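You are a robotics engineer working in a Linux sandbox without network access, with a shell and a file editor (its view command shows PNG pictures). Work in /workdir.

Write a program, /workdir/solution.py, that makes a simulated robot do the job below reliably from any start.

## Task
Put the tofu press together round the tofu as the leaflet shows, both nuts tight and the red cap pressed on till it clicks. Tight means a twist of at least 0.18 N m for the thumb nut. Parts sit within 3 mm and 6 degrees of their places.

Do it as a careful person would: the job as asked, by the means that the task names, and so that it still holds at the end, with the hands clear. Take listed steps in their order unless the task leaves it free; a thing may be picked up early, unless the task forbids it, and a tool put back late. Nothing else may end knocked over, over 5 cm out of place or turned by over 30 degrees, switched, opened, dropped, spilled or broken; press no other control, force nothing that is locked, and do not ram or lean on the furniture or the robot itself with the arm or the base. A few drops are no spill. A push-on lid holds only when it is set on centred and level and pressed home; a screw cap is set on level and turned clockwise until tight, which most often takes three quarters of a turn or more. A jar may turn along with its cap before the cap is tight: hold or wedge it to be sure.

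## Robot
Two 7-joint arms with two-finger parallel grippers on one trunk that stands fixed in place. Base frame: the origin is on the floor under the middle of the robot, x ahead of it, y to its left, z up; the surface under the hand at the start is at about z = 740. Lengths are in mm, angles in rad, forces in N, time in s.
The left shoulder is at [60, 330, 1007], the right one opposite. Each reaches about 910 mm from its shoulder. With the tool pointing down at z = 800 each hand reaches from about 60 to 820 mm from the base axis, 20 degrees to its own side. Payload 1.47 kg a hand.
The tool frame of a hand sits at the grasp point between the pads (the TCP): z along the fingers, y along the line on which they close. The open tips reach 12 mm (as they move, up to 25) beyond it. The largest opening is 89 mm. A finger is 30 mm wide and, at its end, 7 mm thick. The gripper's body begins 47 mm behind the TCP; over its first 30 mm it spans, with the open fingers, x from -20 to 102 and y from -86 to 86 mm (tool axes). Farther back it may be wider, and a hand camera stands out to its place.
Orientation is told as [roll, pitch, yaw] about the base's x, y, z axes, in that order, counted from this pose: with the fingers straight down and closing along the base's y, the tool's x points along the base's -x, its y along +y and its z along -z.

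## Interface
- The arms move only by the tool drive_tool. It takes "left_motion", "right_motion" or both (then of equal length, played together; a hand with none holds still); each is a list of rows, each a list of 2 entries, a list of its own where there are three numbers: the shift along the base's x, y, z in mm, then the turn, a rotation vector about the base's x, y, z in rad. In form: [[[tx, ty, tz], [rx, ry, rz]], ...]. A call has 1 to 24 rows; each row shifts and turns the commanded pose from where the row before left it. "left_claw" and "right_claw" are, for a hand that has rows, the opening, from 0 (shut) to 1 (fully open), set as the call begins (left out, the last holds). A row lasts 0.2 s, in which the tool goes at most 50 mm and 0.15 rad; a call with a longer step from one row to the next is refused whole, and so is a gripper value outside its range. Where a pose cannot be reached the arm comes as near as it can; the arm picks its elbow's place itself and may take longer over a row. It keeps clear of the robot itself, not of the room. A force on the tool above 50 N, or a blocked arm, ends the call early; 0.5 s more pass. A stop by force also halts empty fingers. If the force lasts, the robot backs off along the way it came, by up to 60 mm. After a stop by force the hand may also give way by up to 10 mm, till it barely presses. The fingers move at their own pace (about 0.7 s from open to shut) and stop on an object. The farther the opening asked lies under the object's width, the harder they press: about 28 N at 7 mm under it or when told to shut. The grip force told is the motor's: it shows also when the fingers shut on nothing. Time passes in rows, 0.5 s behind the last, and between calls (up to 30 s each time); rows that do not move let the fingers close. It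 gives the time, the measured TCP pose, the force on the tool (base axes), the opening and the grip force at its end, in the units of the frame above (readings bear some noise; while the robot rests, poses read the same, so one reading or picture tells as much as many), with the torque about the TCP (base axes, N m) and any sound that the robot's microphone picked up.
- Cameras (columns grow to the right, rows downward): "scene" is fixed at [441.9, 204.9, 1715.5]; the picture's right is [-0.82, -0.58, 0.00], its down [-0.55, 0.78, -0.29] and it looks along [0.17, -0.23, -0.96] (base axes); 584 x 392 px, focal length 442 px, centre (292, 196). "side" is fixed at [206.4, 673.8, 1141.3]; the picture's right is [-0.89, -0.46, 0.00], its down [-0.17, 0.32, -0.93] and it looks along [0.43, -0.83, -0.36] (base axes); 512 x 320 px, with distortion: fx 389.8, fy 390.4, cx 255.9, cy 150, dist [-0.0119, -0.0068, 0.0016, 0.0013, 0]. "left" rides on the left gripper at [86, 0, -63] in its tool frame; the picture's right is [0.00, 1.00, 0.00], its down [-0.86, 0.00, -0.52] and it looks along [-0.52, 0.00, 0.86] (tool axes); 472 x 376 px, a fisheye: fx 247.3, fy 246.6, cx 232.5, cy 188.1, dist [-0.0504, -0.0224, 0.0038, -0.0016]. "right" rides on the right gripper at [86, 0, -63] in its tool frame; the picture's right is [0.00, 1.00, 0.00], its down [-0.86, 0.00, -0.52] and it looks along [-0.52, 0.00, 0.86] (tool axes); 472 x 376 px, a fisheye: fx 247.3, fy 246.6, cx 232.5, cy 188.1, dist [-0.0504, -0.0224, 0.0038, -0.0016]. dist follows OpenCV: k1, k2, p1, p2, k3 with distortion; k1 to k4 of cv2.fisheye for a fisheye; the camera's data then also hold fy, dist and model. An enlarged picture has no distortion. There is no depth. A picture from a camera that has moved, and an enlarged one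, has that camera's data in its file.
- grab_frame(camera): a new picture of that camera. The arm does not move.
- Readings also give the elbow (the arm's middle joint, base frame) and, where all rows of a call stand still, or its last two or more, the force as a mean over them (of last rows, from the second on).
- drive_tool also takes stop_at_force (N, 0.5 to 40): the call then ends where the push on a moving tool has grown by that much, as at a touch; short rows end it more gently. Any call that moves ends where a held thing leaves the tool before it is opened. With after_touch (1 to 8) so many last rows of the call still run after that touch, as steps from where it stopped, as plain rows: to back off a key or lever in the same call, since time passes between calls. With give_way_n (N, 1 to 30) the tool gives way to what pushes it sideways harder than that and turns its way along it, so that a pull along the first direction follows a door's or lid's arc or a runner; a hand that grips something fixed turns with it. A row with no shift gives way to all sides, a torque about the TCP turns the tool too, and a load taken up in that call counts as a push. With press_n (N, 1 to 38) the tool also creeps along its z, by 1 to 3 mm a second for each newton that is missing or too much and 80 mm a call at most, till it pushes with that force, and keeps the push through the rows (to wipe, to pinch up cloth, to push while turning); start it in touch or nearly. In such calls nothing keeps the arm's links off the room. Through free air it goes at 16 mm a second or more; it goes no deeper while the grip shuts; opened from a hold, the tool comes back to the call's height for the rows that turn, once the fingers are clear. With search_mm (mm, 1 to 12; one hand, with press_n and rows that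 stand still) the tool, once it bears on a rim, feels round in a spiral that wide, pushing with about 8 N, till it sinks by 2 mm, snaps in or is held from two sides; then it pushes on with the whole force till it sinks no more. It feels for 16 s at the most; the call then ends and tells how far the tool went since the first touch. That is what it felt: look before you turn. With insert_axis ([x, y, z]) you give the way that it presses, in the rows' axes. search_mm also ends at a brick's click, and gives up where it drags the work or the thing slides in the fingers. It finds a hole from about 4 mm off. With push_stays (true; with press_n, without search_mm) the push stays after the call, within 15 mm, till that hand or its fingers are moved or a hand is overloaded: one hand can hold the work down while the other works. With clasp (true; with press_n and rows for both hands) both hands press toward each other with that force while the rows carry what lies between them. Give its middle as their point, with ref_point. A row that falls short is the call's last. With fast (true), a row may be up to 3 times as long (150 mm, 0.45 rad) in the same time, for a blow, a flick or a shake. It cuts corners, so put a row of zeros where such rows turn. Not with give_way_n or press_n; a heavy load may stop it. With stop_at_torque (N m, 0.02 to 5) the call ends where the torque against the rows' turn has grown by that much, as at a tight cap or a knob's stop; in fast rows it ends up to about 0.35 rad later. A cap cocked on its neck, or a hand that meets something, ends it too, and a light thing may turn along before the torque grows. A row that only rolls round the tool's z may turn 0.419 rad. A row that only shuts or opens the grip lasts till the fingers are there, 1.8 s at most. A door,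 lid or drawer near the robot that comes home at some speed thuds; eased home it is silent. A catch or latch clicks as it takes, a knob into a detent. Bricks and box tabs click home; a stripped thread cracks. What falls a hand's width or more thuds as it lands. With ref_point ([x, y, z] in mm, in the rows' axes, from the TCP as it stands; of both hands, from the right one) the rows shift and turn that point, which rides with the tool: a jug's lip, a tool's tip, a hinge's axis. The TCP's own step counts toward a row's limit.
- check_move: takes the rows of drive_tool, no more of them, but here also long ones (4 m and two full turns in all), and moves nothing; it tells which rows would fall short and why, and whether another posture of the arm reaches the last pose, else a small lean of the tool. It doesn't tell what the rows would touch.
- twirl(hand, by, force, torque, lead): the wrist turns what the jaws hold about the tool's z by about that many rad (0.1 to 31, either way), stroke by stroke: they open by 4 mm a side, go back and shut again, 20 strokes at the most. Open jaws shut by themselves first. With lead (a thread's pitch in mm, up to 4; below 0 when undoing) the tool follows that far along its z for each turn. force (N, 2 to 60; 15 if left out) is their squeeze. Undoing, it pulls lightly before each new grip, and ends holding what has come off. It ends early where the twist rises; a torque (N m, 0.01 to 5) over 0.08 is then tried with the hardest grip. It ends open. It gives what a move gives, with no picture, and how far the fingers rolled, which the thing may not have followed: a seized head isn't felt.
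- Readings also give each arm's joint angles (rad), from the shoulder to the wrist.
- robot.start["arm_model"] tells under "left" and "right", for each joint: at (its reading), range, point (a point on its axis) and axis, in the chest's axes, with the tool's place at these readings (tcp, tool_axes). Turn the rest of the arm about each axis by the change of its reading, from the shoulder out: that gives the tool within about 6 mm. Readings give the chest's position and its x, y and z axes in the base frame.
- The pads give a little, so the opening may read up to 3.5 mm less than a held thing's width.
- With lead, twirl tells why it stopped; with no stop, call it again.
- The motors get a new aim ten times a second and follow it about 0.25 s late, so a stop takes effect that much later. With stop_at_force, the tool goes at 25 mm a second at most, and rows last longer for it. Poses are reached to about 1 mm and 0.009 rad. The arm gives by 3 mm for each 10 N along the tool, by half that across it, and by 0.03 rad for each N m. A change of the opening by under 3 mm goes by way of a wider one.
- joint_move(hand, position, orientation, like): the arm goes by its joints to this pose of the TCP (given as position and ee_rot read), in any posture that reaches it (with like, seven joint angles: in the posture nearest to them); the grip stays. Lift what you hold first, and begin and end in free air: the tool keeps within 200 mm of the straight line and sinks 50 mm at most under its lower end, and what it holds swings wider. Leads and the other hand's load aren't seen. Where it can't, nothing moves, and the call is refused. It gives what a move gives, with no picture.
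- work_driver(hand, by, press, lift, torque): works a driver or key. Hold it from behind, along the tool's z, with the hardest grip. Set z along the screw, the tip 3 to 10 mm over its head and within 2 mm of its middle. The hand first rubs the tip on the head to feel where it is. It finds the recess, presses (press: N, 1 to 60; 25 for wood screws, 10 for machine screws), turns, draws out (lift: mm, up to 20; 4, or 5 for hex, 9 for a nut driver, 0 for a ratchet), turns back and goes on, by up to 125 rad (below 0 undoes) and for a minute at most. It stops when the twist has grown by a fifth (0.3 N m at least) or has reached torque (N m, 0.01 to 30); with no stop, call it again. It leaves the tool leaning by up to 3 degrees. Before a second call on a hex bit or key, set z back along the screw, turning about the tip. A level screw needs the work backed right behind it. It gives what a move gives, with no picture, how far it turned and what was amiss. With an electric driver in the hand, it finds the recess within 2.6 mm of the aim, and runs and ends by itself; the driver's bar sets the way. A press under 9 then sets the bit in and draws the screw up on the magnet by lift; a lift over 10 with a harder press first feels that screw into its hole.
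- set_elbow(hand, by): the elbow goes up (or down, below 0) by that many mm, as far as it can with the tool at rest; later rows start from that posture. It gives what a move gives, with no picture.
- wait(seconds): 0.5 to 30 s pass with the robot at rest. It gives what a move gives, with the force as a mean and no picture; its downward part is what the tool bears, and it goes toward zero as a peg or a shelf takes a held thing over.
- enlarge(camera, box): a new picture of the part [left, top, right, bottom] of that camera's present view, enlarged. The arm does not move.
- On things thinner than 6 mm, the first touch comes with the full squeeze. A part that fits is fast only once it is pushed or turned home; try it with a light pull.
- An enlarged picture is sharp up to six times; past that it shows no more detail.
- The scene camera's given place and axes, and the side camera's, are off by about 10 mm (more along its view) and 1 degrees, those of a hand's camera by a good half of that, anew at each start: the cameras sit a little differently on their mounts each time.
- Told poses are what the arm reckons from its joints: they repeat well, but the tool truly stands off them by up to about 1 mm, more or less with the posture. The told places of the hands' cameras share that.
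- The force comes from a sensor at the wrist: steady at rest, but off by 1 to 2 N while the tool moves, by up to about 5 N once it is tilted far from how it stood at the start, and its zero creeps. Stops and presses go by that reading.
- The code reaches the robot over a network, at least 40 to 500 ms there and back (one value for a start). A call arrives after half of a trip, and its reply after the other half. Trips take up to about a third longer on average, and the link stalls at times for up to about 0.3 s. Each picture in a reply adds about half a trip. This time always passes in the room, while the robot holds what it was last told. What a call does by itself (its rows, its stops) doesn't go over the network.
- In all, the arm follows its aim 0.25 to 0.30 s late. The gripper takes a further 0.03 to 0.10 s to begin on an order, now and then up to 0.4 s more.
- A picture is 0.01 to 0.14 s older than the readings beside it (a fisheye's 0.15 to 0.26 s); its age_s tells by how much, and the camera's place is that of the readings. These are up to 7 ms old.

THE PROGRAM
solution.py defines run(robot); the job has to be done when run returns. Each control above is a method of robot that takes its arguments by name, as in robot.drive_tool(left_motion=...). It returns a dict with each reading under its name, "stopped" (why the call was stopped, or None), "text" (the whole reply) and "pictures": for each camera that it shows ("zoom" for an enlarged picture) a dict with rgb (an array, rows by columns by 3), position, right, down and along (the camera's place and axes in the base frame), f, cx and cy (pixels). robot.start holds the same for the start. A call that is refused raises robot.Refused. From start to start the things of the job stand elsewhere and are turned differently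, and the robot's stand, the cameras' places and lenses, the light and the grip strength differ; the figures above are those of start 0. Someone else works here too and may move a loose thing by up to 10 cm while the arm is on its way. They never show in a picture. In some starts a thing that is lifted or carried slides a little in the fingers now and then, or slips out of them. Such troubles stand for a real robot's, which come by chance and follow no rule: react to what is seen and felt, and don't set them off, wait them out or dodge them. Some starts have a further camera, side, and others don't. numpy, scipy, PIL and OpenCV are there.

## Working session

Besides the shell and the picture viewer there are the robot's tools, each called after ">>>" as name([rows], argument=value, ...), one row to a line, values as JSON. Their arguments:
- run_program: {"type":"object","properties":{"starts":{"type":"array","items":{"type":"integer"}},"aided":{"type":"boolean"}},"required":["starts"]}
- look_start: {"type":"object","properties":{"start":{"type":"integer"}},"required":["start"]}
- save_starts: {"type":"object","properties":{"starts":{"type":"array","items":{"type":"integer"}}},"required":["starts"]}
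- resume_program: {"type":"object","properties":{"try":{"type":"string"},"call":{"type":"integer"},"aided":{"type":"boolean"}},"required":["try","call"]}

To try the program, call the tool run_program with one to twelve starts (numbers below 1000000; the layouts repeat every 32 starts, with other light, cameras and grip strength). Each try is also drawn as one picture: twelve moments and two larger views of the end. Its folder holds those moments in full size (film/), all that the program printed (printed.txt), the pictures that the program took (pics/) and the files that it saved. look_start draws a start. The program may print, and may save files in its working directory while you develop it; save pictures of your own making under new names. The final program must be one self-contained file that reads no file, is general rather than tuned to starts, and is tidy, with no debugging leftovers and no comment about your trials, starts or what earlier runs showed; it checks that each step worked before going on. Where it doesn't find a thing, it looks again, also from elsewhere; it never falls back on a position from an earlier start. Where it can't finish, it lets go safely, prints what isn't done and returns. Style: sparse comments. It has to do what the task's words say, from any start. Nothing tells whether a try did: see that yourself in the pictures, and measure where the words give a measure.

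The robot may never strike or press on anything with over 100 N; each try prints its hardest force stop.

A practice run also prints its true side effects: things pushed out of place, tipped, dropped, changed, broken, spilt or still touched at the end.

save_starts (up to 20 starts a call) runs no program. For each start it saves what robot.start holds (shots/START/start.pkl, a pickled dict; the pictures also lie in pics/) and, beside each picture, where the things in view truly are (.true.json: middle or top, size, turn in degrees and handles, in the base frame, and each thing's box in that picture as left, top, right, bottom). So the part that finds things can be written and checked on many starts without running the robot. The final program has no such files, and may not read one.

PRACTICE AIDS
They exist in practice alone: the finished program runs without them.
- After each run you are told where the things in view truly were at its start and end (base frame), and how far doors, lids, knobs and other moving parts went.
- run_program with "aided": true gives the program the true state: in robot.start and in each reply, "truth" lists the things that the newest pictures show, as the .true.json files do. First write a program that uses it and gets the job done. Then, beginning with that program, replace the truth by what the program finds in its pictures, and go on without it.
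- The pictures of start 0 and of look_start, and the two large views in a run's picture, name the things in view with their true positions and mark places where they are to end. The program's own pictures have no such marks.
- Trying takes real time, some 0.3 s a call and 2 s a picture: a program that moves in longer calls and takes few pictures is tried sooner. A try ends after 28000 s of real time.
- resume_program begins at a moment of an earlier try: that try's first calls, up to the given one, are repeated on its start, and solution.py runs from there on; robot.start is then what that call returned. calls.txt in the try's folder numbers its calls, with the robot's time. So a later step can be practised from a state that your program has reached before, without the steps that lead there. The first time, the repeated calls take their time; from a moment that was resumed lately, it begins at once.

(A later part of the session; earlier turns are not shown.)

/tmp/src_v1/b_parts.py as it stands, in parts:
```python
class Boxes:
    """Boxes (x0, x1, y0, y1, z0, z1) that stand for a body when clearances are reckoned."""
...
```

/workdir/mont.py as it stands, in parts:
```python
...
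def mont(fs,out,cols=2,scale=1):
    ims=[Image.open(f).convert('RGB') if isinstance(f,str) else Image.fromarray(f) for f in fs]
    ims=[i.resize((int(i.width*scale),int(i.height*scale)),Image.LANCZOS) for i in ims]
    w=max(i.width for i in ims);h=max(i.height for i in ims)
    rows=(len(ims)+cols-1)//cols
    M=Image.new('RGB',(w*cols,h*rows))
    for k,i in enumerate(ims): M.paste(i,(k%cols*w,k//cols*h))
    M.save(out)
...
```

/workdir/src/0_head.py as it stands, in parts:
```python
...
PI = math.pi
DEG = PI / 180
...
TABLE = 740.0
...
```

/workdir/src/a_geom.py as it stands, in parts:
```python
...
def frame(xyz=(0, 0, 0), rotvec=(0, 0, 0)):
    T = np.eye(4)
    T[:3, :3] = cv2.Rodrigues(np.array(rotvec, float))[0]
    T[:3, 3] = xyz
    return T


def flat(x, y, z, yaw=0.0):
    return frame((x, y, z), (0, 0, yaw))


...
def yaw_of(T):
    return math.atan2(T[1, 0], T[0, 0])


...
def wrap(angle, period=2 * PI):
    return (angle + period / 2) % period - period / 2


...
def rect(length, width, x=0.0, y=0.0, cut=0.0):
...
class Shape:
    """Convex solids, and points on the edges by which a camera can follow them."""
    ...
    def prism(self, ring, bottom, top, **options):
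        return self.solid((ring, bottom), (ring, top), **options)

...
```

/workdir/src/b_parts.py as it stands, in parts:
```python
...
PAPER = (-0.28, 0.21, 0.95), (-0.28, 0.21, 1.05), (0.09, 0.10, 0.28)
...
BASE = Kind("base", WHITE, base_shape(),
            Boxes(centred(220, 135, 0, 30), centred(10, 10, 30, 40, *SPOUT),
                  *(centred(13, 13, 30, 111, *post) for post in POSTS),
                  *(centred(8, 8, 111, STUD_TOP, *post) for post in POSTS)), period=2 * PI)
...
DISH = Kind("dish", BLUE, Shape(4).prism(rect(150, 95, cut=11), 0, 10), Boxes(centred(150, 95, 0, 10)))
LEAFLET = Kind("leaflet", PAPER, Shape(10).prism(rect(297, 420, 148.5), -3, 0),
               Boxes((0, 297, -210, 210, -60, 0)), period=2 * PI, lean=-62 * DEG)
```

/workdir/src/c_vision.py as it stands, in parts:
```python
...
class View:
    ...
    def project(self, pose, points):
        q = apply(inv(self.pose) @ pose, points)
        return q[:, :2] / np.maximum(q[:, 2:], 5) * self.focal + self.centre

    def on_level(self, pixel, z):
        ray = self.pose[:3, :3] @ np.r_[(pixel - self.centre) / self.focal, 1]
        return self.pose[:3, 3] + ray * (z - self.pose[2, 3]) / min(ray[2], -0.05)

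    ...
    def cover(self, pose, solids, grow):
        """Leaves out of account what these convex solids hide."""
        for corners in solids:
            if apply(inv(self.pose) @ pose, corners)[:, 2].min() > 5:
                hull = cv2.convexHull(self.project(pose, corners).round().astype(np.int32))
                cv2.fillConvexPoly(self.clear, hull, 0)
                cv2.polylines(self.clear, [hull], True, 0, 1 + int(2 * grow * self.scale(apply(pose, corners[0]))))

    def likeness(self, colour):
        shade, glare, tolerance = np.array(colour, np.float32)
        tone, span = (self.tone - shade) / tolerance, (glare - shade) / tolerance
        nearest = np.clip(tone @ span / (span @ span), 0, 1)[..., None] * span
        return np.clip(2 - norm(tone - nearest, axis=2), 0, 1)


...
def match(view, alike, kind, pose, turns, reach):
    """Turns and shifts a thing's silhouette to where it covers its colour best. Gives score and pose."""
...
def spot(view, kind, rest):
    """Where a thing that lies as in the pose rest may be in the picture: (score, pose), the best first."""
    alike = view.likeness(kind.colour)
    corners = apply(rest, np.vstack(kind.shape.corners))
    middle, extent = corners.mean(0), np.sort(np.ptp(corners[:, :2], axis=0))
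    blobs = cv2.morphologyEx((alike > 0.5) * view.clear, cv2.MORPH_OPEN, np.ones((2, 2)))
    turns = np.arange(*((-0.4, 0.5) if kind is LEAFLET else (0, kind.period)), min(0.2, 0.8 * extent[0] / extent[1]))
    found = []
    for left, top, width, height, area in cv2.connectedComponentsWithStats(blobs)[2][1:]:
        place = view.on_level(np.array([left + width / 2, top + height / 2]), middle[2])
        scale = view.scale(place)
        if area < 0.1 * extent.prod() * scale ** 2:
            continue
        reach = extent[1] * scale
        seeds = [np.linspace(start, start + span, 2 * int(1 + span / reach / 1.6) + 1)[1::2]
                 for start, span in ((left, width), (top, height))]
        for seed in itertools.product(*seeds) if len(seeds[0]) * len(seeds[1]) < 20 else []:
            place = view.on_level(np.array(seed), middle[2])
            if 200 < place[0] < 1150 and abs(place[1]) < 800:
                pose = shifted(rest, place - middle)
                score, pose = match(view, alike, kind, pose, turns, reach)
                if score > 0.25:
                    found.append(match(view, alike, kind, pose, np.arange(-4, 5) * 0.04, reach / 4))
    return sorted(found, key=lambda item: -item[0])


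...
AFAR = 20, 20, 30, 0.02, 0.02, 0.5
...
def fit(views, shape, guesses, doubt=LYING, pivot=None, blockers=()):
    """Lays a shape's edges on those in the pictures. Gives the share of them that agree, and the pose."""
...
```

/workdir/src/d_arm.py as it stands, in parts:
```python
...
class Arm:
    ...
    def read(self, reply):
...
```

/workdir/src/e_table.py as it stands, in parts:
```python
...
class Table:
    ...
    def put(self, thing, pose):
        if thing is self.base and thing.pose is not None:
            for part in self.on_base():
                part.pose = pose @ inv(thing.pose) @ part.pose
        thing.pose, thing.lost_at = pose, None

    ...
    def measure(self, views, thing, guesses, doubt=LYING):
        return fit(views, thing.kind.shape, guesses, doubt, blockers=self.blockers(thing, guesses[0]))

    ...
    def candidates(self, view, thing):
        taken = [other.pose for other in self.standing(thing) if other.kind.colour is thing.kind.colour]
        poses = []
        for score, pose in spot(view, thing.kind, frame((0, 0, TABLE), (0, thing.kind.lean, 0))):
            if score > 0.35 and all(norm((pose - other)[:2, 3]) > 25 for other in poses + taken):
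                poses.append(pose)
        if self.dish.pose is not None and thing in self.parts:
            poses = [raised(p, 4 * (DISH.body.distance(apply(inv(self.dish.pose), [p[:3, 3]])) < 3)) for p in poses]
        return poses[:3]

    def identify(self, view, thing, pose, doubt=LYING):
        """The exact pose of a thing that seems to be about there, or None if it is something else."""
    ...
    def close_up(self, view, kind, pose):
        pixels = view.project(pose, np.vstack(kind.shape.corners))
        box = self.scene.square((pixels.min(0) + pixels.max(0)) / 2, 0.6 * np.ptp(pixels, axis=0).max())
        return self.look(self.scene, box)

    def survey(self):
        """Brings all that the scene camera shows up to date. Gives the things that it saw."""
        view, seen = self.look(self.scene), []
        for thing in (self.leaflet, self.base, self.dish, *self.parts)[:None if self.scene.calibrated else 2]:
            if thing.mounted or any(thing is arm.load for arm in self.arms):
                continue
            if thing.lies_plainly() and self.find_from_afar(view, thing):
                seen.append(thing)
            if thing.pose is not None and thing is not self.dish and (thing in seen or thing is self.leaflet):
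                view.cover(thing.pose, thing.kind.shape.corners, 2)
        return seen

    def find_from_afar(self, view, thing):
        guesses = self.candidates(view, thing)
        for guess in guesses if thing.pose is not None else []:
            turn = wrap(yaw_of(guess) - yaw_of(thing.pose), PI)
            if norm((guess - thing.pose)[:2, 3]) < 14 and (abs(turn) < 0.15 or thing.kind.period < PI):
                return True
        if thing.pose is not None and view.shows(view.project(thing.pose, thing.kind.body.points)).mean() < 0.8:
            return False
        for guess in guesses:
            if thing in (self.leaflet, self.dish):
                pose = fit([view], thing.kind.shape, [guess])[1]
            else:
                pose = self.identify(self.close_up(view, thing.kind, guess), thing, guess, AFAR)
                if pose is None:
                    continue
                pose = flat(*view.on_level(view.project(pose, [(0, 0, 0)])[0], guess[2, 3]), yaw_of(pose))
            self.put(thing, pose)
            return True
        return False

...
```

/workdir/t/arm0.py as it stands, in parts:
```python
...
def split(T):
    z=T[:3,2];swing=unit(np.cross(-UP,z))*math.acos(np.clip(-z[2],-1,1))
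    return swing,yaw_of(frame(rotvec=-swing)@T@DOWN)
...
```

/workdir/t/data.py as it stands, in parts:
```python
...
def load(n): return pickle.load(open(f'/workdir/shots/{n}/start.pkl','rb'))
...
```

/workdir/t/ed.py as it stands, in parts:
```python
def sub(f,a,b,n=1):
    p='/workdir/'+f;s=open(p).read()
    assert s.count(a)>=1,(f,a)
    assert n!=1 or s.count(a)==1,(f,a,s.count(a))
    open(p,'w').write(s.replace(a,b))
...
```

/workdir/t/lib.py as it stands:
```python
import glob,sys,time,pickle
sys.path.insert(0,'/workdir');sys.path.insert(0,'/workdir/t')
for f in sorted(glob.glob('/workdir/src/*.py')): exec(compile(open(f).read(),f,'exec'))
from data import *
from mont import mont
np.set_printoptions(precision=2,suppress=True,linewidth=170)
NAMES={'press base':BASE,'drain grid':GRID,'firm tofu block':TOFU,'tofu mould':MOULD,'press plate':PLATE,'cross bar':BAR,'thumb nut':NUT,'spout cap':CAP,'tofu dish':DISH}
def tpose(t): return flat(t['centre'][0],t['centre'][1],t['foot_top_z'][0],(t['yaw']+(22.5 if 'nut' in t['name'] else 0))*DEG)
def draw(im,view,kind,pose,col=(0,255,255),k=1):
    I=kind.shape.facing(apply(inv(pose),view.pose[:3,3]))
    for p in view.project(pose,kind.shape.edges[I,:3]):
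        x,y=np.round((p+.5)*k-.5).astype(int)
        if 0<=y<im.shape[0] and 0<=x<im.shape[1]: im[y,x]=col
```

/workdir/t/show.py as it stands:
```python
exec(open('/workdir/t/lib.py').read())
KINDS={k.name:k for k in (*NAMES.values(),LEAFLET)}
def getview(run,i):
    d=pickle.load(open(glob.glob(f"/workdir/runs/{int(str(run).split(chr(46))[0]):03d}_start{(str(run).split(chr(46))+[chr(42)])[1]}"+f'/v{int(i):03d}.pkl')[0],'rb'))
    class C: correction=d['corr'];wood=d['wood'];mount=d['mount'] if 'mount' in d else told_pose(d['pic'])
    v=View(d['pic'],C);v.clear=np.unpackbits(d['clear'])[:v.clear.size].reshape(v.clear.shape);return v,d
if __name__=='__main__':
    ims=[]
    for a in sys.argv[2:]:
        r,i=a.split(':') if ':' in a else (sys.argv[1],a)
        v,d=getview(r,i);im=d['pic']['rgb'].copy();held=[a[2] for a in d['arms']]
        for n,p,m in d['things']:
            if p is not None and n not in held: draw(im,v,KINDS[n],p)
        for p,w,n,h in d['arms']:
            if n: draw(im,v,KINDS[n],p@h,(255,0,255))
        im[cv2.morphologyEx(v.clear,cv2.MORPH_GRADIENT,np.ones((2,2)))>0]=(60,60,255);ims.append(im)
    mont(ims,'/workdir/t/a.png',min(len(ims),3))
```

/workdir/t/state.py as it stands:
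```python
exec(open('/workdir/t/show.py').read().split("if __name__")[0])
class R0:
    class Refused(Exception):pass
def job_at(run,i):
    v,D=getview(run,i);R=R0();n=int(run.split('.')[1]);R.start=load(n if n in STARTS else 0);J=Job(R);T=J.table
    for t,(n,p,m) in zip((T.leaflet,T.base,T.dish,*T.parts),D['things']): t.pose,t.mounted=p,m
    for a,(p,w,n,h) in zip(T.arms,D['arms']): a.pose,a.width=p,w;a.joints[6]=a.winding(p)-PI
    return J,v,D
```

```bash
cd /workdir; cat > t/q4.py <<'E'
exec(open('/workdir/t/show.py').read().split("if __name__")[0])
RS=('30.131','30.135','29.108','30.137','30.133','30.129','29.106','29.100')
V=[getview(r,10) for r in RS]
def lt(r):
    for i in range(1,60):
        for t in getview(r,i)[1]['truth']:
            if t['name']=='leaflet': return t
TS=[lt(r) for r in RS];print(TS[0])
for L,W,lean in ((297,420,62),(309,432,62),(309,432,60),(309,432,61),(309,432,63),(307,430,62),(313,436,62),(309,432,65)):
    sh=Shape(10).prism(rect(L,W,L/2),-3,0);out=[]
    for (v,d),t in zip(V,TS):
        g=flat(*t['centre'][:2],TABLE,(t['yaw']+90)*DEG)@frame((-95,0,0),(0,-lean*DEG,0))
        s,p=fit([v],sh,[g]);out.append((s,*(p-g)[:3,3]))
    print(L,W,lean,np.mean(out,0),np.std(out,0))
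E
python3 t/q4.py
```

```text
{'name': 'leaflet', 'centre': [970.0, 53.0, 873.0], 'size': [420.0, 193.0, 265.0], 'yaw': -90.0, 'tilt': 0, 'foot_top_z': [740.0, 1005.0]}
297 420 62 [0.76 1.03 0.43 0.01] [0.11 6.79 2.06 0.02]
309 432 62 [ 0.76 -0.61  2.33 -0.03] [0.09 2.49 5.12 0.03]
309 432 60 [0.74 1.17 1.53 0.  ] [0.08 5.17 4.62 0.01]
309 432 61 [ 0.66 -0.39  0.9  -0.01] [0.12 2.63 4.71 0.01]
309 432 63 [ 0.78 -0.1   2.    0.02] [0.05 2.65 4.68 0.04]
307 430 62 [0.86 0.74 1.29 0.02] [0.04 0.52 4.85 0.05]
313 436 62 [ 0.69  2.09  5.06 -0.  ] [0.11 4.11 4.82 0.01]
309 432 65 [0.63 0.62 5.1  0.  ] [0.09 0.7  2.68 0.01]
```

```bash
cd /workdir; sed -i 's/^for L,W,lean in .*/for L,W,lean in itertools.product((300,303,306,309),(420,423),(58,59,60,62)):/' t/q4.py; python3 t/q4.py
```

```text
{'name': 'leaflet', 'centre': [970.0, 53.0, 873.0], 'size': [420.0, 193.0, 265.0], 'yaw': -90.0, 'tilt': 0, 'foot_top_z': [740.0, 1005.0]}
300 420 58 [ 0.82  0.56  2.45 -0.02] [0.08 4.58 3.07 0.02]
300 420 59 [ 0.84 -1.41  0.23  0.03] [0.06 3.42 1.46 0.03]
300 420 60 [ 0.74 -2.18  0.48  0.02] [0.13 6.44 1.2  0.03]
300 420 62 [0.85 1.87 0.98 0.02] [0.07 3.11 1.17 0.03]
300 423 58 [ 0.82 -1.86  0.27 -0.02] [0.09 3.28 2.07 0.02]
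300 423 59 [0.95 0.63 0.2  0.04] [0.04 0.54 2.27 0.02]
300 423 60 [0.82 0.77 0.29 0.03] [0.11 0.48 2.05 0.03]
300 423 62 [ 0.85  0.59  0.57 -0.01] [0.07 0.61 1.84 0.03]
303 420 58 [ 0.71  1.    2.04 -0.01] [0.13 5.3  3.09 0.02]
303 420 59 [ 0.75 -0.79 -0.58  0.01] [0.12 5.33 1.87 0.02]
303 420 60 [ 0.86 -2.77  0.44  0.01] [0.08 3.74 1.2  0.06]
303 420 62 [ 0.75 -1.83  0.39  0.01] [0.1  3.51 2.07 0.02]
303 423 58 [ 0.73 -2.99 -0.03  0.  ] [0.11 3.19 2.52 0.03]
303 423 59 [0.81 0.3  0.22 0.02] [0.11 1.09 2.34 0.02]
303 423 60 [0.99 0.49 0.48 0.  ] [0.01 0.61 1.77 0.06]
303 423 62 [ 0.75  0.74  0.63 -0.02] [0.1  0.65 2.   0.02]
306 420 58 [ 0.82  1.08  2.26 -0.01] [0.08 7.09 3.63 0.02]
306 420 59 [ 0.73 -1.73 -1.35  0.02] [0.14 5.79 3.12 0.02]
306 420 60 [ 0.73 -2.42  0.1   0.01] [0.11 5.85 2.47 0.02]
306 420 62 [0.88 0.88 0.04 0.04] [0.06 0.4  1.93 0.01]
306 423 58 [ 0.83 -4.75  0.41 -0.02] [0.08 4.25 2.12 0.03]
306 423 59 [ 0.8  -0.92  0.34  0.02] [0.1  2.75 2.27 0.02]
306 423 60 [0.8  0.15 0.37 0.02] [0.12 1.54 1.9  0.03]
306 423 62 [0.89 0.74 0.47 0.01] [0.07 0.58 1.82 0.03]
309 420 58 [ 0.77 -2.46  2.2   0.  ] [0.11 7.45 3.18 0.03]
309 420 59 [ 0.82 -1.43 -0.73  0.01] [0.1  8.03 3.   0.04]
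309 420 60 [ 0.82 -0.47 -0.14  0.02] [0.12 7.71 2.38 0.03]
309 420 62 [ 0.86 -0.72  0.09  0.01] [0.09 3.09 1.79 0.02]
309 423 58 [ 0.76 -0.89  0.03  0.  ] [0.11 5.94 2.55 0.02]
309 423 59 [ 0.85 -0.6   0.37  0.  ] [0.09 2.9  2.3  0.04]
309 423 60 [0.87 0.55 0.46 0.03] [0.1  0.59 1.7  0.04]
309 423 62 [ 0.86  0.74  0.84 -0.03] [0.11 0.77 2.38 0.02]
```

```bash
cd /workdir; sed -n 365,396p runs/023_start67/trace.txt | cut -c1-200; grep -n -A12 'mount bar' runs/020_start45/trace.txt | cut -c1-200;  grep -n -A12 'mount bar' runs/029_start109/trace.txt | cut -c1-200; cat t/ed.py; cat t/mock.py | head -80
```

```text
[232 363s]    fit base 0.99 [522.8 -10.  739.8] -134.7 [ 0.  -0.1] d [ 0.  -0.1  0.1] err [ 0.9 -1.1  0.3] 0.3 tilt 0/0
[232 363s]    fit bar 0.99 [529.1 -14.5 850.9] -134.8 [ 0.  -0.1] d [0.5 1.2 0.1] err [ 1.1 -0.6 -0.1] 0.2 tilt 0/0
[233 363s] look scene v073
[233 363s] == mount nut real 565 cpu 59
[233 363s] -- take nut real 567 cpu 60
[234 363s] chose right tilt 45 cost 0.79 open 49 relay
[235 368s]   . r 8 [ 202.3 -108.9  -18.8]  [730.2, -124.1, 924.3] F [0.0, -0.1, 0.3] M 0.01 w 38.1 0.1 j7 -0.084 el [ 0.25  0.54  0.07  1.6  -0.12  0.56] 
[236 370s]   . r 9 [144.7 -77.2 -75.6]  [874.6, -201.3, 848.6] F [0.1, 0.0, 0.3] M 0.0 w 38.1 0.2 j7 -0.129 el [ 0.08  1.02  0.11  1.2  -0.01  0.13] 
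[237 372s]   . r 1 [0. 0. 0.] {'right_claw': 49.4} [874.6, -201.2, 848.8] F [0.1, 0.2, 0.3] M -0.02 w 49.3 0.0 j7 -0.129 el [ 0.08  1.02  0.11  1.2  -0.01  0.13] 
[238 372s] look right v074
[238 372s]    fit nut 0.97 [ 900.2 -194.1  740. ] 13.1 [0. 0.] d [-1.1  0.9 -0. ] err [ 0.2 -1.1 -0. ] -0.4 tilt 0/0
[239 372s] chose right tilt 45 cost 0.79 open 49 relay
[240 374s]   . r 4 [ -0.8   1.  -53.1]  [873.9, -200.4, 796.0] F [0.2, 0.2, 0.3] M -0.01 w 49.3 0.1 j7 -0.136 el [ 0.08  1.13  0.12  1.16 -0.01  0.07] 
[241 375s]   . r 2 [-0.   0.1 -2.2]  [874.0, -200.4, 794.3] F [0.4, 0.5, 0.3] M -0.03 w 49.3 0.0 j7 -0.136 el [ 0.08  1.14  0.12  1.16 -0.01  0.07] 
[242 375s] look right v075
[242 375s]    fit nut 0.78 [ 900.2 -194.1  740. ] 13.0 [ 0. -0.] d [-0. -0.  0.] err [ 0.2 -1.1 -0. ] -0.5 tilt 0/0
[242 375s]    fit nut 0.78 [ 900.2 -194.1  740. ] 13.0 [ 0. -0.] d [-0.6  0.2  0. ] err [ 0.2 -1.1  0. ] -0.5 tilt 0/0
[243 378s]   . r 10 [ 18.3   4.5 -19.6] {'stop_at_force': 4} [887.5, -196.7, 780.7] F [0.1, 0.3, 0.3] M -0.03 w 49.3 0.0 j7 -0.136 el [ 0.09  1.24  0.11  1.01 -0.01  0.12] stopped in row 9 (right hand
[243 378s] !! SETBACK the fingers met something beside the nut
[243 378s] -- clear_hands real 581 cpu 61
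[244 382s]   . r 20 [-494.6 -171.1  144.3]  [392.0, -367.9, 923.6] F [0.1, -0.2, 0.3] M 0.0 w 49.3 0.1 j7 -0.101 el [-0.17 -0.51  0.04  2.68  0.08  0.85] 
[245 384s]   . r 7 [-91.8 -32.   83.5]  [300.3, -399.9, 1007.1] F [-0.1, -0.2, 0.2] M 0.0 w 49.3 0.1 j7 -0.115 el [-0.25 -0.81 -0.02  2.58 -0.02  1.37] 
[246 384s] look scene v076
[246 384s] -- search nut real 588 cpu 61
[247 384s] look scene v077
[248 384s] look scene v078
[248 384s] -- inspect nut real 592 cpu 62
[249 388s]   . r 1 [0. 0. 0.] {'right_claw': 88.9} [300.4, -399.8, 1007.1] F [0.1, -0.2, 0.0] M 0.0 w 88.9 0.1 j7 -0.115 el [-0.25 -0.81 -0.02  2.58 -0.02  1.37] 
[250 390s]   . r 9 [153.3  70.1 -67.1]  [453.9, -329.1, 940.0] F [-0.2, 0.0, 0.1] M 0.0 w 88.9 0.0 j7 -0.768 el [ 0.04 -0.22 -0.03  2.36 -0.01  1.  ] 
[251 394s]   . r 16 [284.4 129.6   0. ]  [738.2, -200.3, 940.3] F [0.3, -0.4, -0.2] M 0.0 w 88.9 0.0 j7 -2.26 el [ 0.13  0.94  0.15  0.71 -0.13  1.5 ] 
[252 394s] look right v079
[252 394s]    moved leaflet [973.  55. 873.] -90.0 0
352:[232 352s] == mount bar real 542 cpu 46
353-[232 352s] -- take bar real 543 cpu 47
354-[233 352s] chose right tilt 30 cost 3.64 open 61 relay
355-[234 361s]   . r 24 [122.7  72.2 -76. ]  [825.7, -57.0, 845.1] F [0.3, 0.2, 0.0] M 0.02 w 36.4 0.0 j7 -0.859 el [ 0.07  1.11  0.45  0.98 -0.22  0.57] 
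356-[235 362s]   . r 1 [0. 0. 0.]  [825.7, -57.0, 845.5] F [0.3, 0.1, 0.1] M 0.02 w 36.4 0.1 j7 -0.857 el [ 0.07  1.11  0.45  0.98 -0.22  0.57] 
357-[236 363s]   . r 1 [0. 0. 0.] {'right_claw': 60.8} [825.8, -57.0, 845.5] F [0.1, 0.1, 0.0] M 0.01 w 61.2 0.0 j7 -0.859 el [ 0.07  1.11  0.45  0.98 -0.22  0.57] 
358-[237 363s] look right v063
359-[237 363s]    fit bar 1.00 [ 839.7 -100.8  739.9] 87.9 [-0. -0.] d [ 0.8  0.4 -0.1] err [ 1.7  0.2 -0.1] -0.1 tilt 0/0
360-[237 363s]    fit leaflet 1.00 [ 882.7 -161.8  740. ] 1.2 [-50.6  -1.1] d [0.8 0.8 0. ] 
361-[237 363s]    fit base 0.72 [ 697.  -130.   739.3] -79.0 [-0.2 -0. ] d [0.3 0.9 0. ] err [ 1.7 -1.  -0.2] -1.0 tilt 0/0
362-[238 363s] chose right tilt 30 cost 3.64 open 61 relay
363-[239 366s]   . r 4 [  2.    0.2 -52.5]  [828.1, -56.9, 792.8] F [0.4, 0.4, 0.1] M 0.01 w 61.2 0.1 j7 -0.873 el [ 0.09  1.22  0.43  0.93 -0.23  0.53] 
364-[240 367s]   . r 2 [-0.1  0.1 -1.9]  [828.2, -57.2, 790.3] F [0.2, -0.1, -0.2] M 0.03 w 61.2 0.0 j7 -0.88 el [ 0.09  1.22  0.44  0.93 -0.23  0.51] 
337:[214 388s] == mount bar real 641 cpu 73
338-[214 388s] -- take bar real 641 cpu 73
339-[215 388s] chose right tilt 30 cost 2.61 open 59 relay
340-[216 395s]   . r 12 [127.5  15.9 -76.4]  [828.5, -108.6, 846.7] F [0.7, -0.2, 0.0] M 0.03 w 36.0 0.0 j7 -1.065 el [0.05 1.11 0.34 0.89 0.09 0.75] 
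341-[217 396s]   . r 3 [0. 0. 0.] {'right_claw': 59.1} [828.5, -108.7, 846.9] F [0.2, -0.4, 0.2] M 0.02 w 59.1 0.2 j7 -1.065 el [0.05 1.11 0.34 0.89 0.09 0.75] 
342-[218 396s] look right v069
343-[218 396s]    fit bar 1.00 [ 838.  -100.8  740. ] 87.9 [-0. -0.] d [-0.2 -0.1 -0. ] err [ 0.   0.2 -0. ] -0.1 tilt 0/0
344-[218 396s]    fit base 0.65 [ 692.9 -129.9  739.7] -78.0 [-0. -0.] d [-1.3  0.2  0. ] err [-1.2 -0.9  0.2] 0.0 tilt 0/0
345-[219 396s] chose right tilt 30 cost 2.61 open 59 relay
346-[220 401s]   . r 4 [ -0.8  -0.5 -52.7] {'stop_at_force': 8} [827.3, -109.6, 793.8] F [0.5, 0.0, 0.2] M 0.01 w 59.1 0.1 j7 -1.089 el [0.06 1.19 0.33 0.89 0.08 0.68] 
347-[221 402s]   . r 2 [ 0.2  0.2 -1.8]  [827.2, -109.3, 792.0] F [0.5, 0.0, 0.0] M 0.01 w 59.1 0.0 j7 -1.082 el [0.06 1.2  0.34 0.88 0.09 0.69] 
348-[222 402s] look right v070
349-[222 402s]    fit bar 0.98 [ 838.1 -101.   739.9] 87.9 [-0. -0.] d [ 0.1 -0.2 -0.1] err [ 0.1  0.  -0.1] -0.1 tilt 0/0
--
427:[280 504s] == mount bar real 793 cpu 85
428-[280 504s] -- check_stack real 794 cpu 85
429-[281 512s]   . r 9 [149.8   4.8   0.9]  [659.8, -111.9, 940.4] F [0.4, -0.2, 0.3] M 0.0 w 88.9 0.0 j7 -2.32 el [ 0.4   0.62 -0.07  1.25  0.04  1.27] 
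430-[282 512s] look right v090
431-[283 516s]   . r 16 [49.8 16.4 -0.4]  [710.1, -94.9, 939.9] F [0.4, -0.3, -0.1] M 0.0 w 88.9 0.1 j7 -0.836 el [ 0.45  0.95 -0.27  0.71  0.21  1.5 ] 
432-[284 516s] look right v091
433-[285 518s]   . r set_elbow [0. 0. 0.] {'by': 200} [710.2, -94.9, 939.9] F [0.5, -0.3, -0.1] M 0.0 w 88.9 0.0 j7 -0.836 el [ 0.45  0.95 -0.27  0.71  0.21  1.5 ]  right hand out of reach, approached
434-[286 522s]   . r 16 [ 15.3 -53.4   0.1]  [725.8, -147.0, 939.9] F [0.5, -0.2, -0.2] M 0.0 w 88.9 0.0 j7 0.557 el [ 0.46  0.98 -0.51  0.71  0.41  1.52] 
435-[287 522s] look right v092
436-[288 523s]   . r set_elbow [0. 0. 0.] {'by': 200} [725.6, -147.5, 940.1] F [0.5, -0.1, -0.2] M 0.01 w 88.9 0.1 j7 0.62 el [ 0.37  0.94 -0.26  0.73  0.21  1.49]  right hand out of reach, approached
437-[289 524s]   . r set_elbow [0. 0. 0.] {'by': 200} [725.9, -147.6, 939.9] F [0.7, -0.2, 0.0] M 0.0 w 88.9 0.0 j7 0.62 el [ 0.37  0.94 -0.26  0.73  0.21  1.49]  right hand out of reach, approached a
438-[290 528s]   . r 16 [-46.1 -19.9   0.1]  [680.3, -167.5, 940.4] F [0.6, -0.3, -0.3] M 0.0 w 88.9 0.0 j7 2.033 el [ 0.6   0.69 -0.53  1.23  0.34  1.31] 
439-[291 528s] look right v093
def sub(f,a,b,n=1):
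    p='/workdir/'+f;s=open(p).read()
    assert s.count(a)>=1,(f,a)
    assert n!=1 or s.count(a)==1,(f,a,s.count(a))
    open(p,'w').write(s.replace(a,b))
def between(f,a,b,new):
    p='/workdir/'+f;s=open(p).read();i=s.index(a);j=s.index(b,i+len(a)) if b else len(s)
    open(p,'w').write(s[:i]+new+s[j:])
exec(open('/workdir/t/lib.py').read())
import random
class Mock:
    class Refused(Exception):pass
    def __init__(s,n):
        s.start=load(n);s.t=0;s.calls=0
def fake_drive(s,rows,**o):
    s.clicked=True;r=s.robot;r.calls+=1;r.t+=.8+.2*len(rows)
    assert len(rows)<=24
    if s.name+'_claw' in o:
        w=o[s.name+'_claw']*WIDEST;s.width=w;s.squeeze=0
        if w<8: s.width=14;s.squeeze=20
        elif r.job.last and w<r.job.last[1].width: s.width=r.job.last[1].width;s.squeeze=20
    for d,w in rows:
        P=s.pose.copy();P[:3,:3]=frame(rotvec=w)[:3,:3]@P[:3,:3];P[:3,3]+=d
        if s.load and s.load.kind is NUT and o.get('stop_at_force')==3 and (P@s.held)[2,3]<740+134: return {'stopped':'x'}
        s.pose=P
        s.joints[6]+=wrap(s.winding(P)-PI-s.joints[6])
        if abs(s.joints[6])>3.05 or s.slack(P)<-5: print('   LIMIT',s.joints[6],s.slack(P))
        if r.job.table.standing():
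            g=r.job.table.gap(hand_bodies(round(s.width))[1],P)
            if g<3: print('   NEAR',round(g,1),P[:3,3])
        if s.load:r.top=max(r.top,(P@s.held)[2,3]-740);r.path.append((s.load.kind,P@s.held))
    return {'stopped':None,'heard':'snap'}
Arm.untwist=lambda *a:None;Arm.drive=fake_drive;Arm.can_pass=lambda *a:True;Arm.wrist_flipped=Arm.lift_elbow=lambda s:None
Table.look=lambda *a:None;Table.find=lambda *a:True;Table.follow=lambda *a:True;Table.survey=lambda s:s.standing()
Job.see_load=lambda *a:None;Job.last=None
Job.screw_down=lambda s,arm,*a:arm.release()
def ver(s,arm,part):part.mounted=True;part.pose=s.base.pose@part.seat;print(f' top{s.robot.top:.0f}',end=' |')
Job.verify=ver
tk=Job.take;ch=Job.choose
def choose(s,*a): s.last=ch(s,*a);return s.last
def take(s,part,d):
    s.robot.top=0;r=tk(s,part,d);arm,g,seat=s.last
    print(f" {part.kind.name} {arm.name[0]} t{g.tilt/DEG:.0f} c{g.cost:.1f}{'' if seat is not None else ' TIP' if g.tips else ' RELAY'}",end='');return r
Job.choose=choose;Job.take=take
db=Job.draw_base
def dbn(s,*a):
    s.last=None;p=s.base.pose[:2,3].copy();db(s,*a);print(' DRAG',s.base.pose[:2,3]-p,end='')
Job.draw_base=dbn
def setup(n):
    R=Mock(n);J=R.job=Job(R);R.top=0;R.path=[];T=J.table
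    for t in truth(n):
        k=NAMES[t['name']];p=tpose(t)
        if any(o.kind is k and norm(o.pose[:2,3]-p[:2,3])<5 for o in T.standing()):continue
        next(o for o in (T.base,T.dish,*T.parts) if o.kind is k and o.pose is None).pose=p
    v=View(R.start['pictures']['scene'],T.scene)
    L=fit([v],LEAFLET.shape,[spot(v,LEAFLET,frame((0,0,TABLE),(0,LEAFLET.lean,0)))[0][1]])[1];v.cover(L,LEAFLET.shape.corners,2)
    T.leaflet.pose=shifted(L,T.base.pose[:3,3]-spot(v,BASE,flat(0,0,TABLE))[0][1][:3,3])
    T.scene.calibrated=True
    for a in J.arms:a.camera.calibrated=True
    return R,J
if __name__=='__main__':
  for n in map(int,sys.argv[1:]):
    R,J=setup(n);t0=time.time();print(n,J.table.leaflet.pose[:2,3].round(),end='');J.assemble();print(f' sim {R.t:.0f}s calls {R.calls} cpu {time.time()-t0:.0f}s')
```

```bash
cd /workdir; cat > t/p.py <<'E'
exec(open('t/ed.py').read())
sub('src/b_parts.py','''Shape(10).prism(rect(297, 420, 148.5), -3, 0),
               Boxes((0, 297, -210, 210, -60, 0)), period=2 * PI, lean=-62 * DEG)''','''Shape(10).prism(rect(303, 423, 151.5), -3, 0),
               Boxes((0, 303, -212, 212, -60, 1)), period=2 * PI, lean=-60 * DEG)''')
sub('src/c_vision.py','''    found = []
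    for left, top, width, height, area in''','''    found, least = [], 0.1 if kind is LEAFLET else 0.35    # of the leaflet only a strip may be in the picture
    for left, top, width, height, area in''')
sub('src/c_vision.py','''                if score > 0.25:
                    found.append(match(view, alike, kind, pose, np.arange(-4, 5) * 0.04, reach / 4))
    return sorted(found, key=lambda item: -item[0])''','''                if score > 0.7 * least:
                    found.append(match(view, alike, kind, pose, np.arange(-4, 5) * 0.04, reach / 4))
    return [pose for score, pose in sorted(found, key=lambda item: -item[0]) if score > least]''')
sub('src/c_vision.py','''"""Where a thing that lies as in the pose rest may be in the picture: (score, pose), the best first."""''','''"""Poses at which a thing that lies as in the pose rest may be in the picture, the best first."""''')
sub('src/e_table.py','''        for score, pose in spot(view, thing.kind, frame((0, 0, TABLE), (0, thing.kind.lean, 0))):
            if score > 0.35 and all(''','''        for pose in spot(view, thing.kind, frame((0, 0, TABLE), (0, thing.kind.lean, 0))):
            if all(''')
sub('src/e_table.py','''        for thing in (self.leaflet, self.base, self.dish, *self.parts)[:None if self.scene.calibrated else 2]:''','''        for thing in (self.base, self.leaflet, self.dish, *self.parts)[:None if self.scene.calibrated else 2]:''')
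sub('src/e_table.py','''            if thing in (self.leaflet, self.dish):
                pose = fit([view], thing.kind.shape, [guess])[1]
            else:
                pose = self.identify(self.close_up(view, thing.kind, guess), thing, guess, AFAR)
                if pose is None:
                    continue
                pose = flat(*view.on_level(view.project(pose, [(0, 0, 0)])[0], guess[2, 3]), yaw_of(pose))
            self.put(thing, pose)
''','''            if thing is self.dish:
                pose = fit([view], thing.kind.shape, [guess])[1]
            else:
                close = view if thing is self.leaflet else self.close_up(view, thing.kind, guess)
                pose = self.identify(close, thing, guess, AFAR)
                if pose is None:
                    continue
                pose = flat(*view.on_level(view.project(pose, [(0, 0, 0)])[0], guess[2, 3]), yaw_of(pose))
            self.put(thing, pose @ frame(rotvec=(0, thing.kind.lean, 0)))
''')
E
python3 t/p.py; cat > t/q5.py <<'E'
exec(open('/workdir/t/state.py').read())
import copy
for dd in sorted(glob.glob('runs/0[23]*_start*')):
    if len(glob.glob(dd+'/v*.pkl'))<30: continue
    r=dd[6:8]+'.'+dd.split('start')[1]
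    tl=next(t for i in range(1,60) for t in pickle.load(open(dd+f'/v{i:03d}.pkl','rb'))['truth'] if t['name']=='leaflet')
    g=flat(*tl['centre'][:2],TABLE,(tl['yaw']+90)*DEG)@frame((-95.5,0,0))
    s=r
    for i in (1,10):
        J,v,D=job_at(r,i);T=J.table
        if D['cam']!='scene' or v.image.shape[1]<500: continue
        T.leaflet.pose=None
        tb=[t for t in D['truth'] if t['name']=='press base'][0]
        t0=time.time();c=T.candidates(v,T.base)
        s+=f" | base {[int(norm(p[:2,3]-tb['centre'][:2])) for p in c]}"
        v.cover(c[0],BASE.shape.corners,2)
        for p in T.candidates(v,T.leaflet):
            sh,pose=T.measure([v],T.leaflet,[p],AFAR)
            pose=flat(*v.on_level(v.project(pose,[(0,0,0)])[0],TABLE),yaw_of(pose))
            s+=f" L {sh:.2f} {(pose-g)[:2,3].round()} {wrap(yaw_of(pose)-yaw_of(g))/DEG:.0f}"
        s+=f' {time.time()-t0:.1f}s'
    print(s,flush=True)
E
python3 t/q5.py
```

```text
20.0 | base [15, 318] L 0.98 [17. -1.] -0 0.3s | base [1, 304] L 0.96 [ 2. -0.] 0 0.3s
20.1 | base [10, 634, 694] L 1.00 [-11.  -1.] -0 L 0.35 [-25. -27.] 11 0.5s | base [1, 37, 288] L 1.00 [ 1. -5.] 0 L 0.33 [-13. -33.] 5 0.7s
20.10 | base [6, 717, 454] L 0.99 [ 6. -1.] 0 0.5s | base [2, 718, 658] L 0.99 [1. 3.] 0 0.6s
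20.14 | base [38, 463] L 0.96 [ 39. -22.] -0 0.4s | base [0, 419, 326] L 1.00 [2. 1.] 0 0.4s
20.3 | base [34, 691, 399] L 1.00 [-24. -40.] 2 0.4s | base [2, 703, 441] L 1.00 [ 1. -1.] -0 0.4s
20.4 | base [29, 673, 75] L 0.97 [-18. -20.] 1 0.6s | base [1, 699, 691] L 0.96 [1. 1.] 0 0.7s
20.45 | base [21] L 0.98 [-25.  -6.] -1 0.4s | base [2] L 1.00 [ 1. -1.] 1 0.4s
20.47 | base [18, 865, 788] L 0.99 [ 5. 16.] -1 0.4s | base [3, 846, 796] L 0.99 [2. 6.] 1 0.4s
20.5 | base [11, 794, 206] L 0.97 [-12.  -5.] -0 L 0.23 [258. 437.] 3 0.8s | base [3, 804, 217] L 0.97 [ 3. -2.] 0 L 0.27 [267. 429.] 1 0.8s
20.6 | base [22, 838, 717] L 0.99 [-10. -23.] 1 0.4s | base [4, 877, 725] L 0.99 [0. 6.] 1 0.4s
20.7 | base [28, 454] L 1.00 [-21. -15.] 1 0.4s | base [4, 469] L 1.00 [-2.  3.] 0 0.4s
20.9 | base [3, 753, 340] L 0.94 [ 6. -2.] -0 L 0.33 [243. 460.] 0 0.7s | base [0, 730, 745] L 0.94 [1. 1.] -0 L 0.32 [238. 477.] 1 0.7s
21.32 | base [9, 588] L 1.00 [-9.  5.] -1 0.3s
21.33 | base [9, 692] L 1.00 [-11.  -3.] -0 0.3s | base [2, 696] L 1.00 [-1.  1.] 0 0.3s
21.34 | base [20, 673, 630] L 1.00 [23. -6.] 1 0.5s | base [2, 663, 605] L 1.00 [ 2. -1.] 0 0.4s
21.35 | base [31, 680, 435] L 1.00 [-33.  -3.] 1 0.4s | base [1, 711, 471] L 1.00 [ 1. -1.] -0 0.3s
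21.36 | base [30, 435, 371] L 0.96 [24. 28.] -1 0.5s | base [1, 412, 54] L 1.00 [2. 0.] -0 0.7s
21.37 | base [1, 475, 705] L 0.99 [-3. -1.] -1 0.5s | base [2, 476, 707] L 0.99 [0. 1.] -0 0.5s
21.38 | base [17, 805, 441] L 1.00 [-8. 15.] -2 0.5s | base [2, 805, 455] L 1.00 [0. 3.] 0 0.5s
21.39 | base [17, 615, 852] L 0.99 [14. -6.] 1 0.5s
21.40 | base [39, 816, 463] L 0.95 [ 37. -26.] 2 0.5s | base [0, 755, 495] L 1.00 [2. 1.] 1 0.6s
21.41 | base [7, 678, 423] L 0.99 [-7.  8.] 0 0.5s | base [3, 684, 436] L 0.99 [4. 6.] 1 0.5s
21.42 | base [10, 678, 375] L 0.56 [-14.   5.] 0 0.5s | base [4, 687, 382] L 0.69 [-6.  1.] 0 0.5s
21.43 | base [20, 682] L 1.00 [21.  7.] -0 0.5s | base [1, 660] L 1.00 [1. 0.] 1 0.5s
23.44 | base [4, 391] L 0.99 [-2. -3.] 0 0.3s | base [5, 393] L 0.99 [3. 3.] 0 0.3s
23.46 | base [8, 355, 681] L 1.00 [ 3. -4.] 1 0.4s | base [1, 349, 683] L 1.00 [0. 0.] 1 0.4s
23.64 | base [22, 41, 326] L 0.64 [21.  4.] -3 0.7s | base [0, 41, 305] L 1.00 [ 1. -0.] -1 0.5s
23.65 | base [17, 663] L 1.00 [16.  4.] -0 0.4s | base [1, 657] L 1.00 [ 0. -2.] -0 0.3s
23.66 | base [6, 662, 588] L 1.00 [-7.  5.] -0 0.5s | base [0, 665, 600] L 1.00 [1. 3.] 1 0.5s
23.67 | base [13, 736, 490] L 0.99 [21. -5.] -0 0.5s | base [1, 707, 472] L 0.99 [ 2. -1.] -0 0.4s
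23.69 | base [19, 240, 747] L 0.84 [11.  9.] -0 L 0.26 [289. 418.] 3 0.9s | base [1, 25, 221] L 0.98 [ 2. -1.] 0 L 0.24 [270. 405.] 3 0.9s
23.70 | base [12, 858, 516] L 1.00 [-3. 10.] -1 0.4s | base [1, 852, 511] L 1.00 [ 2. -3.] -1 0.4s
23.71 | base [6, 517, 869] L 1.00 [-5.  2.] -0 0.4s | base [2, 525, 874] L 0.94 [ 2. -3.] -1 0.4s
23.72 | base [10] L 1.00 [-8. -2.] -0 0.4s | base [3] L 1.00 [-0. -0.] -0 0.4s
23.73 | base [33, 696, 808] L 0.99 [ 3. 39.] -1 0.6s | base [2, 722, 545] L 0.99 [ 2. -1.] -1 0.6s
27.66 | base [6, 662, 588] L 1.00 [-7.  5.] -0 0.6s | base [0, 664, 600] L 1.00 [0. 3.] 1 0.5s
27.68 | base [22] L 0.95 [ 34. -11.] 1 L 0.34 [-14.  15.] -11 0.5s | base [2] L 0.95 [11. -4.] 1 L 0.37 [-36.  33.] -12 0.5s
27.73 | base [33, 696, 536] L 0.99 [ 2. 39.] -1 0.6s | base [1, 722, 545] L 0.99 [ 2. -1.] -1 0.6s
27.74 | base [16, 748, 401] L 1.00 [ 3. 20.] 0 0.5s | base [3, 740, 391] L 1.00 [-0.  1.] -0 0.4s
27.75 | base [15, 637] L 0.99 [  2. -19.] -0 0.3s | base [2, 648] L 0.99 [ 2. -1.] -1 0.3s
27.76 | base [28] L 1.00 [36.  1.] -0 0.3s | base [0] L 1.00 [1. 1.] 0 0.3s
27.77 | base [10, 734] L 0.97 [2. 6.] -0 0.5s | base [1, 740] L 1.00 [ 1. -1.] 0 0.3s
27.78 | base [20, 790] L 0.99 [20. -4.] -0 0.3s | base [1, 353, 782] L 0.99 [-2.  1.] 1 0.4s
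27.79 | base [23, 770, 814] L 0.99 [-29. -11.] -0 0.6s | base [2, 798, 842] L 0.99 [-0.  0.] 0 0.5s
27.96 | base [10, 300, 661] L 1.00 [-4. -5.] -0 0.6s | base [1, 306, 663] L 1.00 [ 1. -0.] -0 0.6s
27.97 | base [19, 305] L 1.00 [17. -8.] -1 0.3s | base [2, 288] L 1.00 [2. 2.] 0 0.3s
27.98 | base [14, 698, 771] L 1.00 [19.  0.] 0 0.4s | base [1, 685, 762] L 0.96 [1. 0.] 0 0.4s
29.100 | base [16, 675] L 1.00 [-4. 13.] -0 0.4s | base [0, 700] L 1.00 [2. 1.] 1 0.5s
29.101 | base [0, 295, 323] L 1.00 [ 1. -0.] 1 0.5s | base [1, 294, 325] L 1.00 [-1.  1.] -1 0.5s
29.102 | base [17, 838, 432] L 0.97 [  8. -13.] 1 0.5s | base [2, 843, 430] L 0.97 [ 1. -0.] 1 0.5s
29.103 | base [26, 867, 484] L 0.99 [27.  2.] -1 0.4s | base [2, 843, 465] L 1.00 [ 2. -1.] -1 0.5s
29.104 | base [24, 898, 500] L 1.00 [-9. 15.] -2 0.5s | base [2, 924, 494] L 1.00 [ 2. -0.] 1 0.4s
29.105 | base [5, 394, 756] L 0.98 [10. -9.] -1 0.3s | base [2, 382, 743] L 1.00 [0. 0.] -0 L 0.30 [-34.  91.] -26 0.4s
29.106 | base [16, 663, 530] L 1.00 [-14.  16.] -0 0.5s | base [1, 691, 555] L 1.00 [1. 2.] 0 0.4s
29.107 | base [9, 49, 263] L 0.99 [ 8. -3.] 1 0.4s | base [0, 45, 260] L 0.99 [ 2. -0.] 0 0.4s
29.108 | base [25, 755, 331] L 1.00 [22. 22.] 0 0.7s | base [1, 724, 306] L 1.00 [1. 0.] 0 0.7s
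29.109 | base [21, 445, 403] L 0.99 [10. 11.] -3 0.4s | base [3, 449, 405] L 0.97 [1. 0.] 0 0.4s
29.110 | base [13, 359] L 1.00 [-3. 11.] -1 0.3s | base [1, 356] L 1.00 [0. 1.] 1 0.3s
29.99 | base [29, 699, 460] L 1.00 [12. 32.] -1 0.5s | base [4, 704, 472] L 1.00 [4. 1.] -0 0.5s
30.111 | base [19, 816, 878] L 0.99 [24.  6.] -1 0.4s | base [1, 793, 834] L 0.99 [ 1. -1.] -0 0.4s
30.128 | base [16, 605, 353] L 1.00 [15.  9.] -1 0.5s | base [4, 596, 339] L 1.00 [1. 1.] -1 0.5s
30.129 | base [10, 689, 53] L 0.94 [ 16. -12.] -0 L 0.39 [-39.  14.] -9 0.6s | base [3, 695, 44] L 1.00 [ 1. -1.] -0 L 0.41 [-43.  27.] -8 0.6s
30.130 | base [9, 660, 427] L 0.99 [-9. -7.] -1 L 0.41 [ 223. -500.] -1 0.8s | base [1, 671, 438] L 0.99 [1. 1.] 1 0.8s
30.131 | base [7, 714, 471] L 1.00 [ 5. 13.] 0 0.3s | base [3, 711, 469] L 1.00 [1. 2.] -0 0.3s
30.132 | base [2, 626] L 0.96 [ 0. -3.] -3 L 0.41 [-23.  18.] -6 0.6s | base [0, 619] L 0.98 [1. 5.] 0 L 0.38 [-29.  35.] -7 0.6s
30.133 | base [35, 34, 689] L 0.98 [ 37. -24.] 1 L 0.31 [310. 383.] 2 0.8s | base [4, 32, 676] L 0.98 [ 2. -2.] 0 L 0.29 [275. 414.] 2 0.8s
30.134 | base [6, 597, 885] L 0.99 [ 8. -3.] -1 0.4s | base [1, 585, 878] L 0.99 [1. 1.] 0 0.4s
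30.135 | base [16, 841, 433] L 0.99 [-17.  -5.] 0 0.6s | base [1, 860, 458] L 0.99 [1. 3.] 0 0.6s
30.137 | base [29, 549, 499] L 0.99 [21. 27.] -1 0.6s | base [2, 533, 487] L 0.99 [ 0. -2.] -1 0.5s
30.139 | base [19] L 1.00 [-14. -15.] -0 0.3s | base [1] L 1.00 [-1.  0.] -0 0.3s
30.141 | base [15, 727, 649] L 0.99 [-14. -12.] 1 0.6s | base [1, 760, 649] L 0.99 [-0.  1.] -0 0.6s
```

```bash
cd /workdir; cat > t/q6.py <<'E'
exec(open('/workdir/t/state.py').read())
ims=[]
for r,i in (('21.42',1),('21.42',10),('23.64',1),('27.68',10)):
        J,v,D=job_at(r,i);T=J.table
        T.leaflet.pose=None
        c=T.candidates(v,T.base)
        v.cover(c[0],BASE.shape.corners,2)
        p=T.candidates(v,T.leaflet)[0]
        im=D['pic']['rgb'].copy();draw(im,v,LEAFLET,p,(255,0,0))
        for k in range(3):
            sh,p=T.measure([v],T.leaflet,[p],AFAR);print(r,i,round(sh,2),p[:3,3])
        draw(im,v,LEAFLET,p,(0,255,0));ims+=[im,np.dstack([(v.likeness(PAPER)*255).astype(np.uint8)]*3)]
mont(ims,'/workdir/t/a.png',4)
E
python3 t/q6.py
```

```text
21.42 1 0.56 [889.47  46.97 747.34]
21.42 1 0.57 [889.7   46.93 747.2 ]
21.42 1 0.63 [900.38  49.5  735.97]
21.42 10 0.69 [901.67  46.79 736.76]
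21.42 10 0.99 [908.8   48.27 740.1 ]
21.42 10 0.99 [908.77  48.18 740.19]
23.64 1 0.64 [882.28  12.74 725.36]
23.64 1 0.96 [884.97  17.84 730.57]
23.64 1 0.96 [884.27  18.51 731.94]
27.68 10 0.95 [878.38 -23.26 735.09]
27.68 10 0.95 [878.34 -23.26 735.14]
27.68 10 0.94 [878.31 -23.25 735.22]
```

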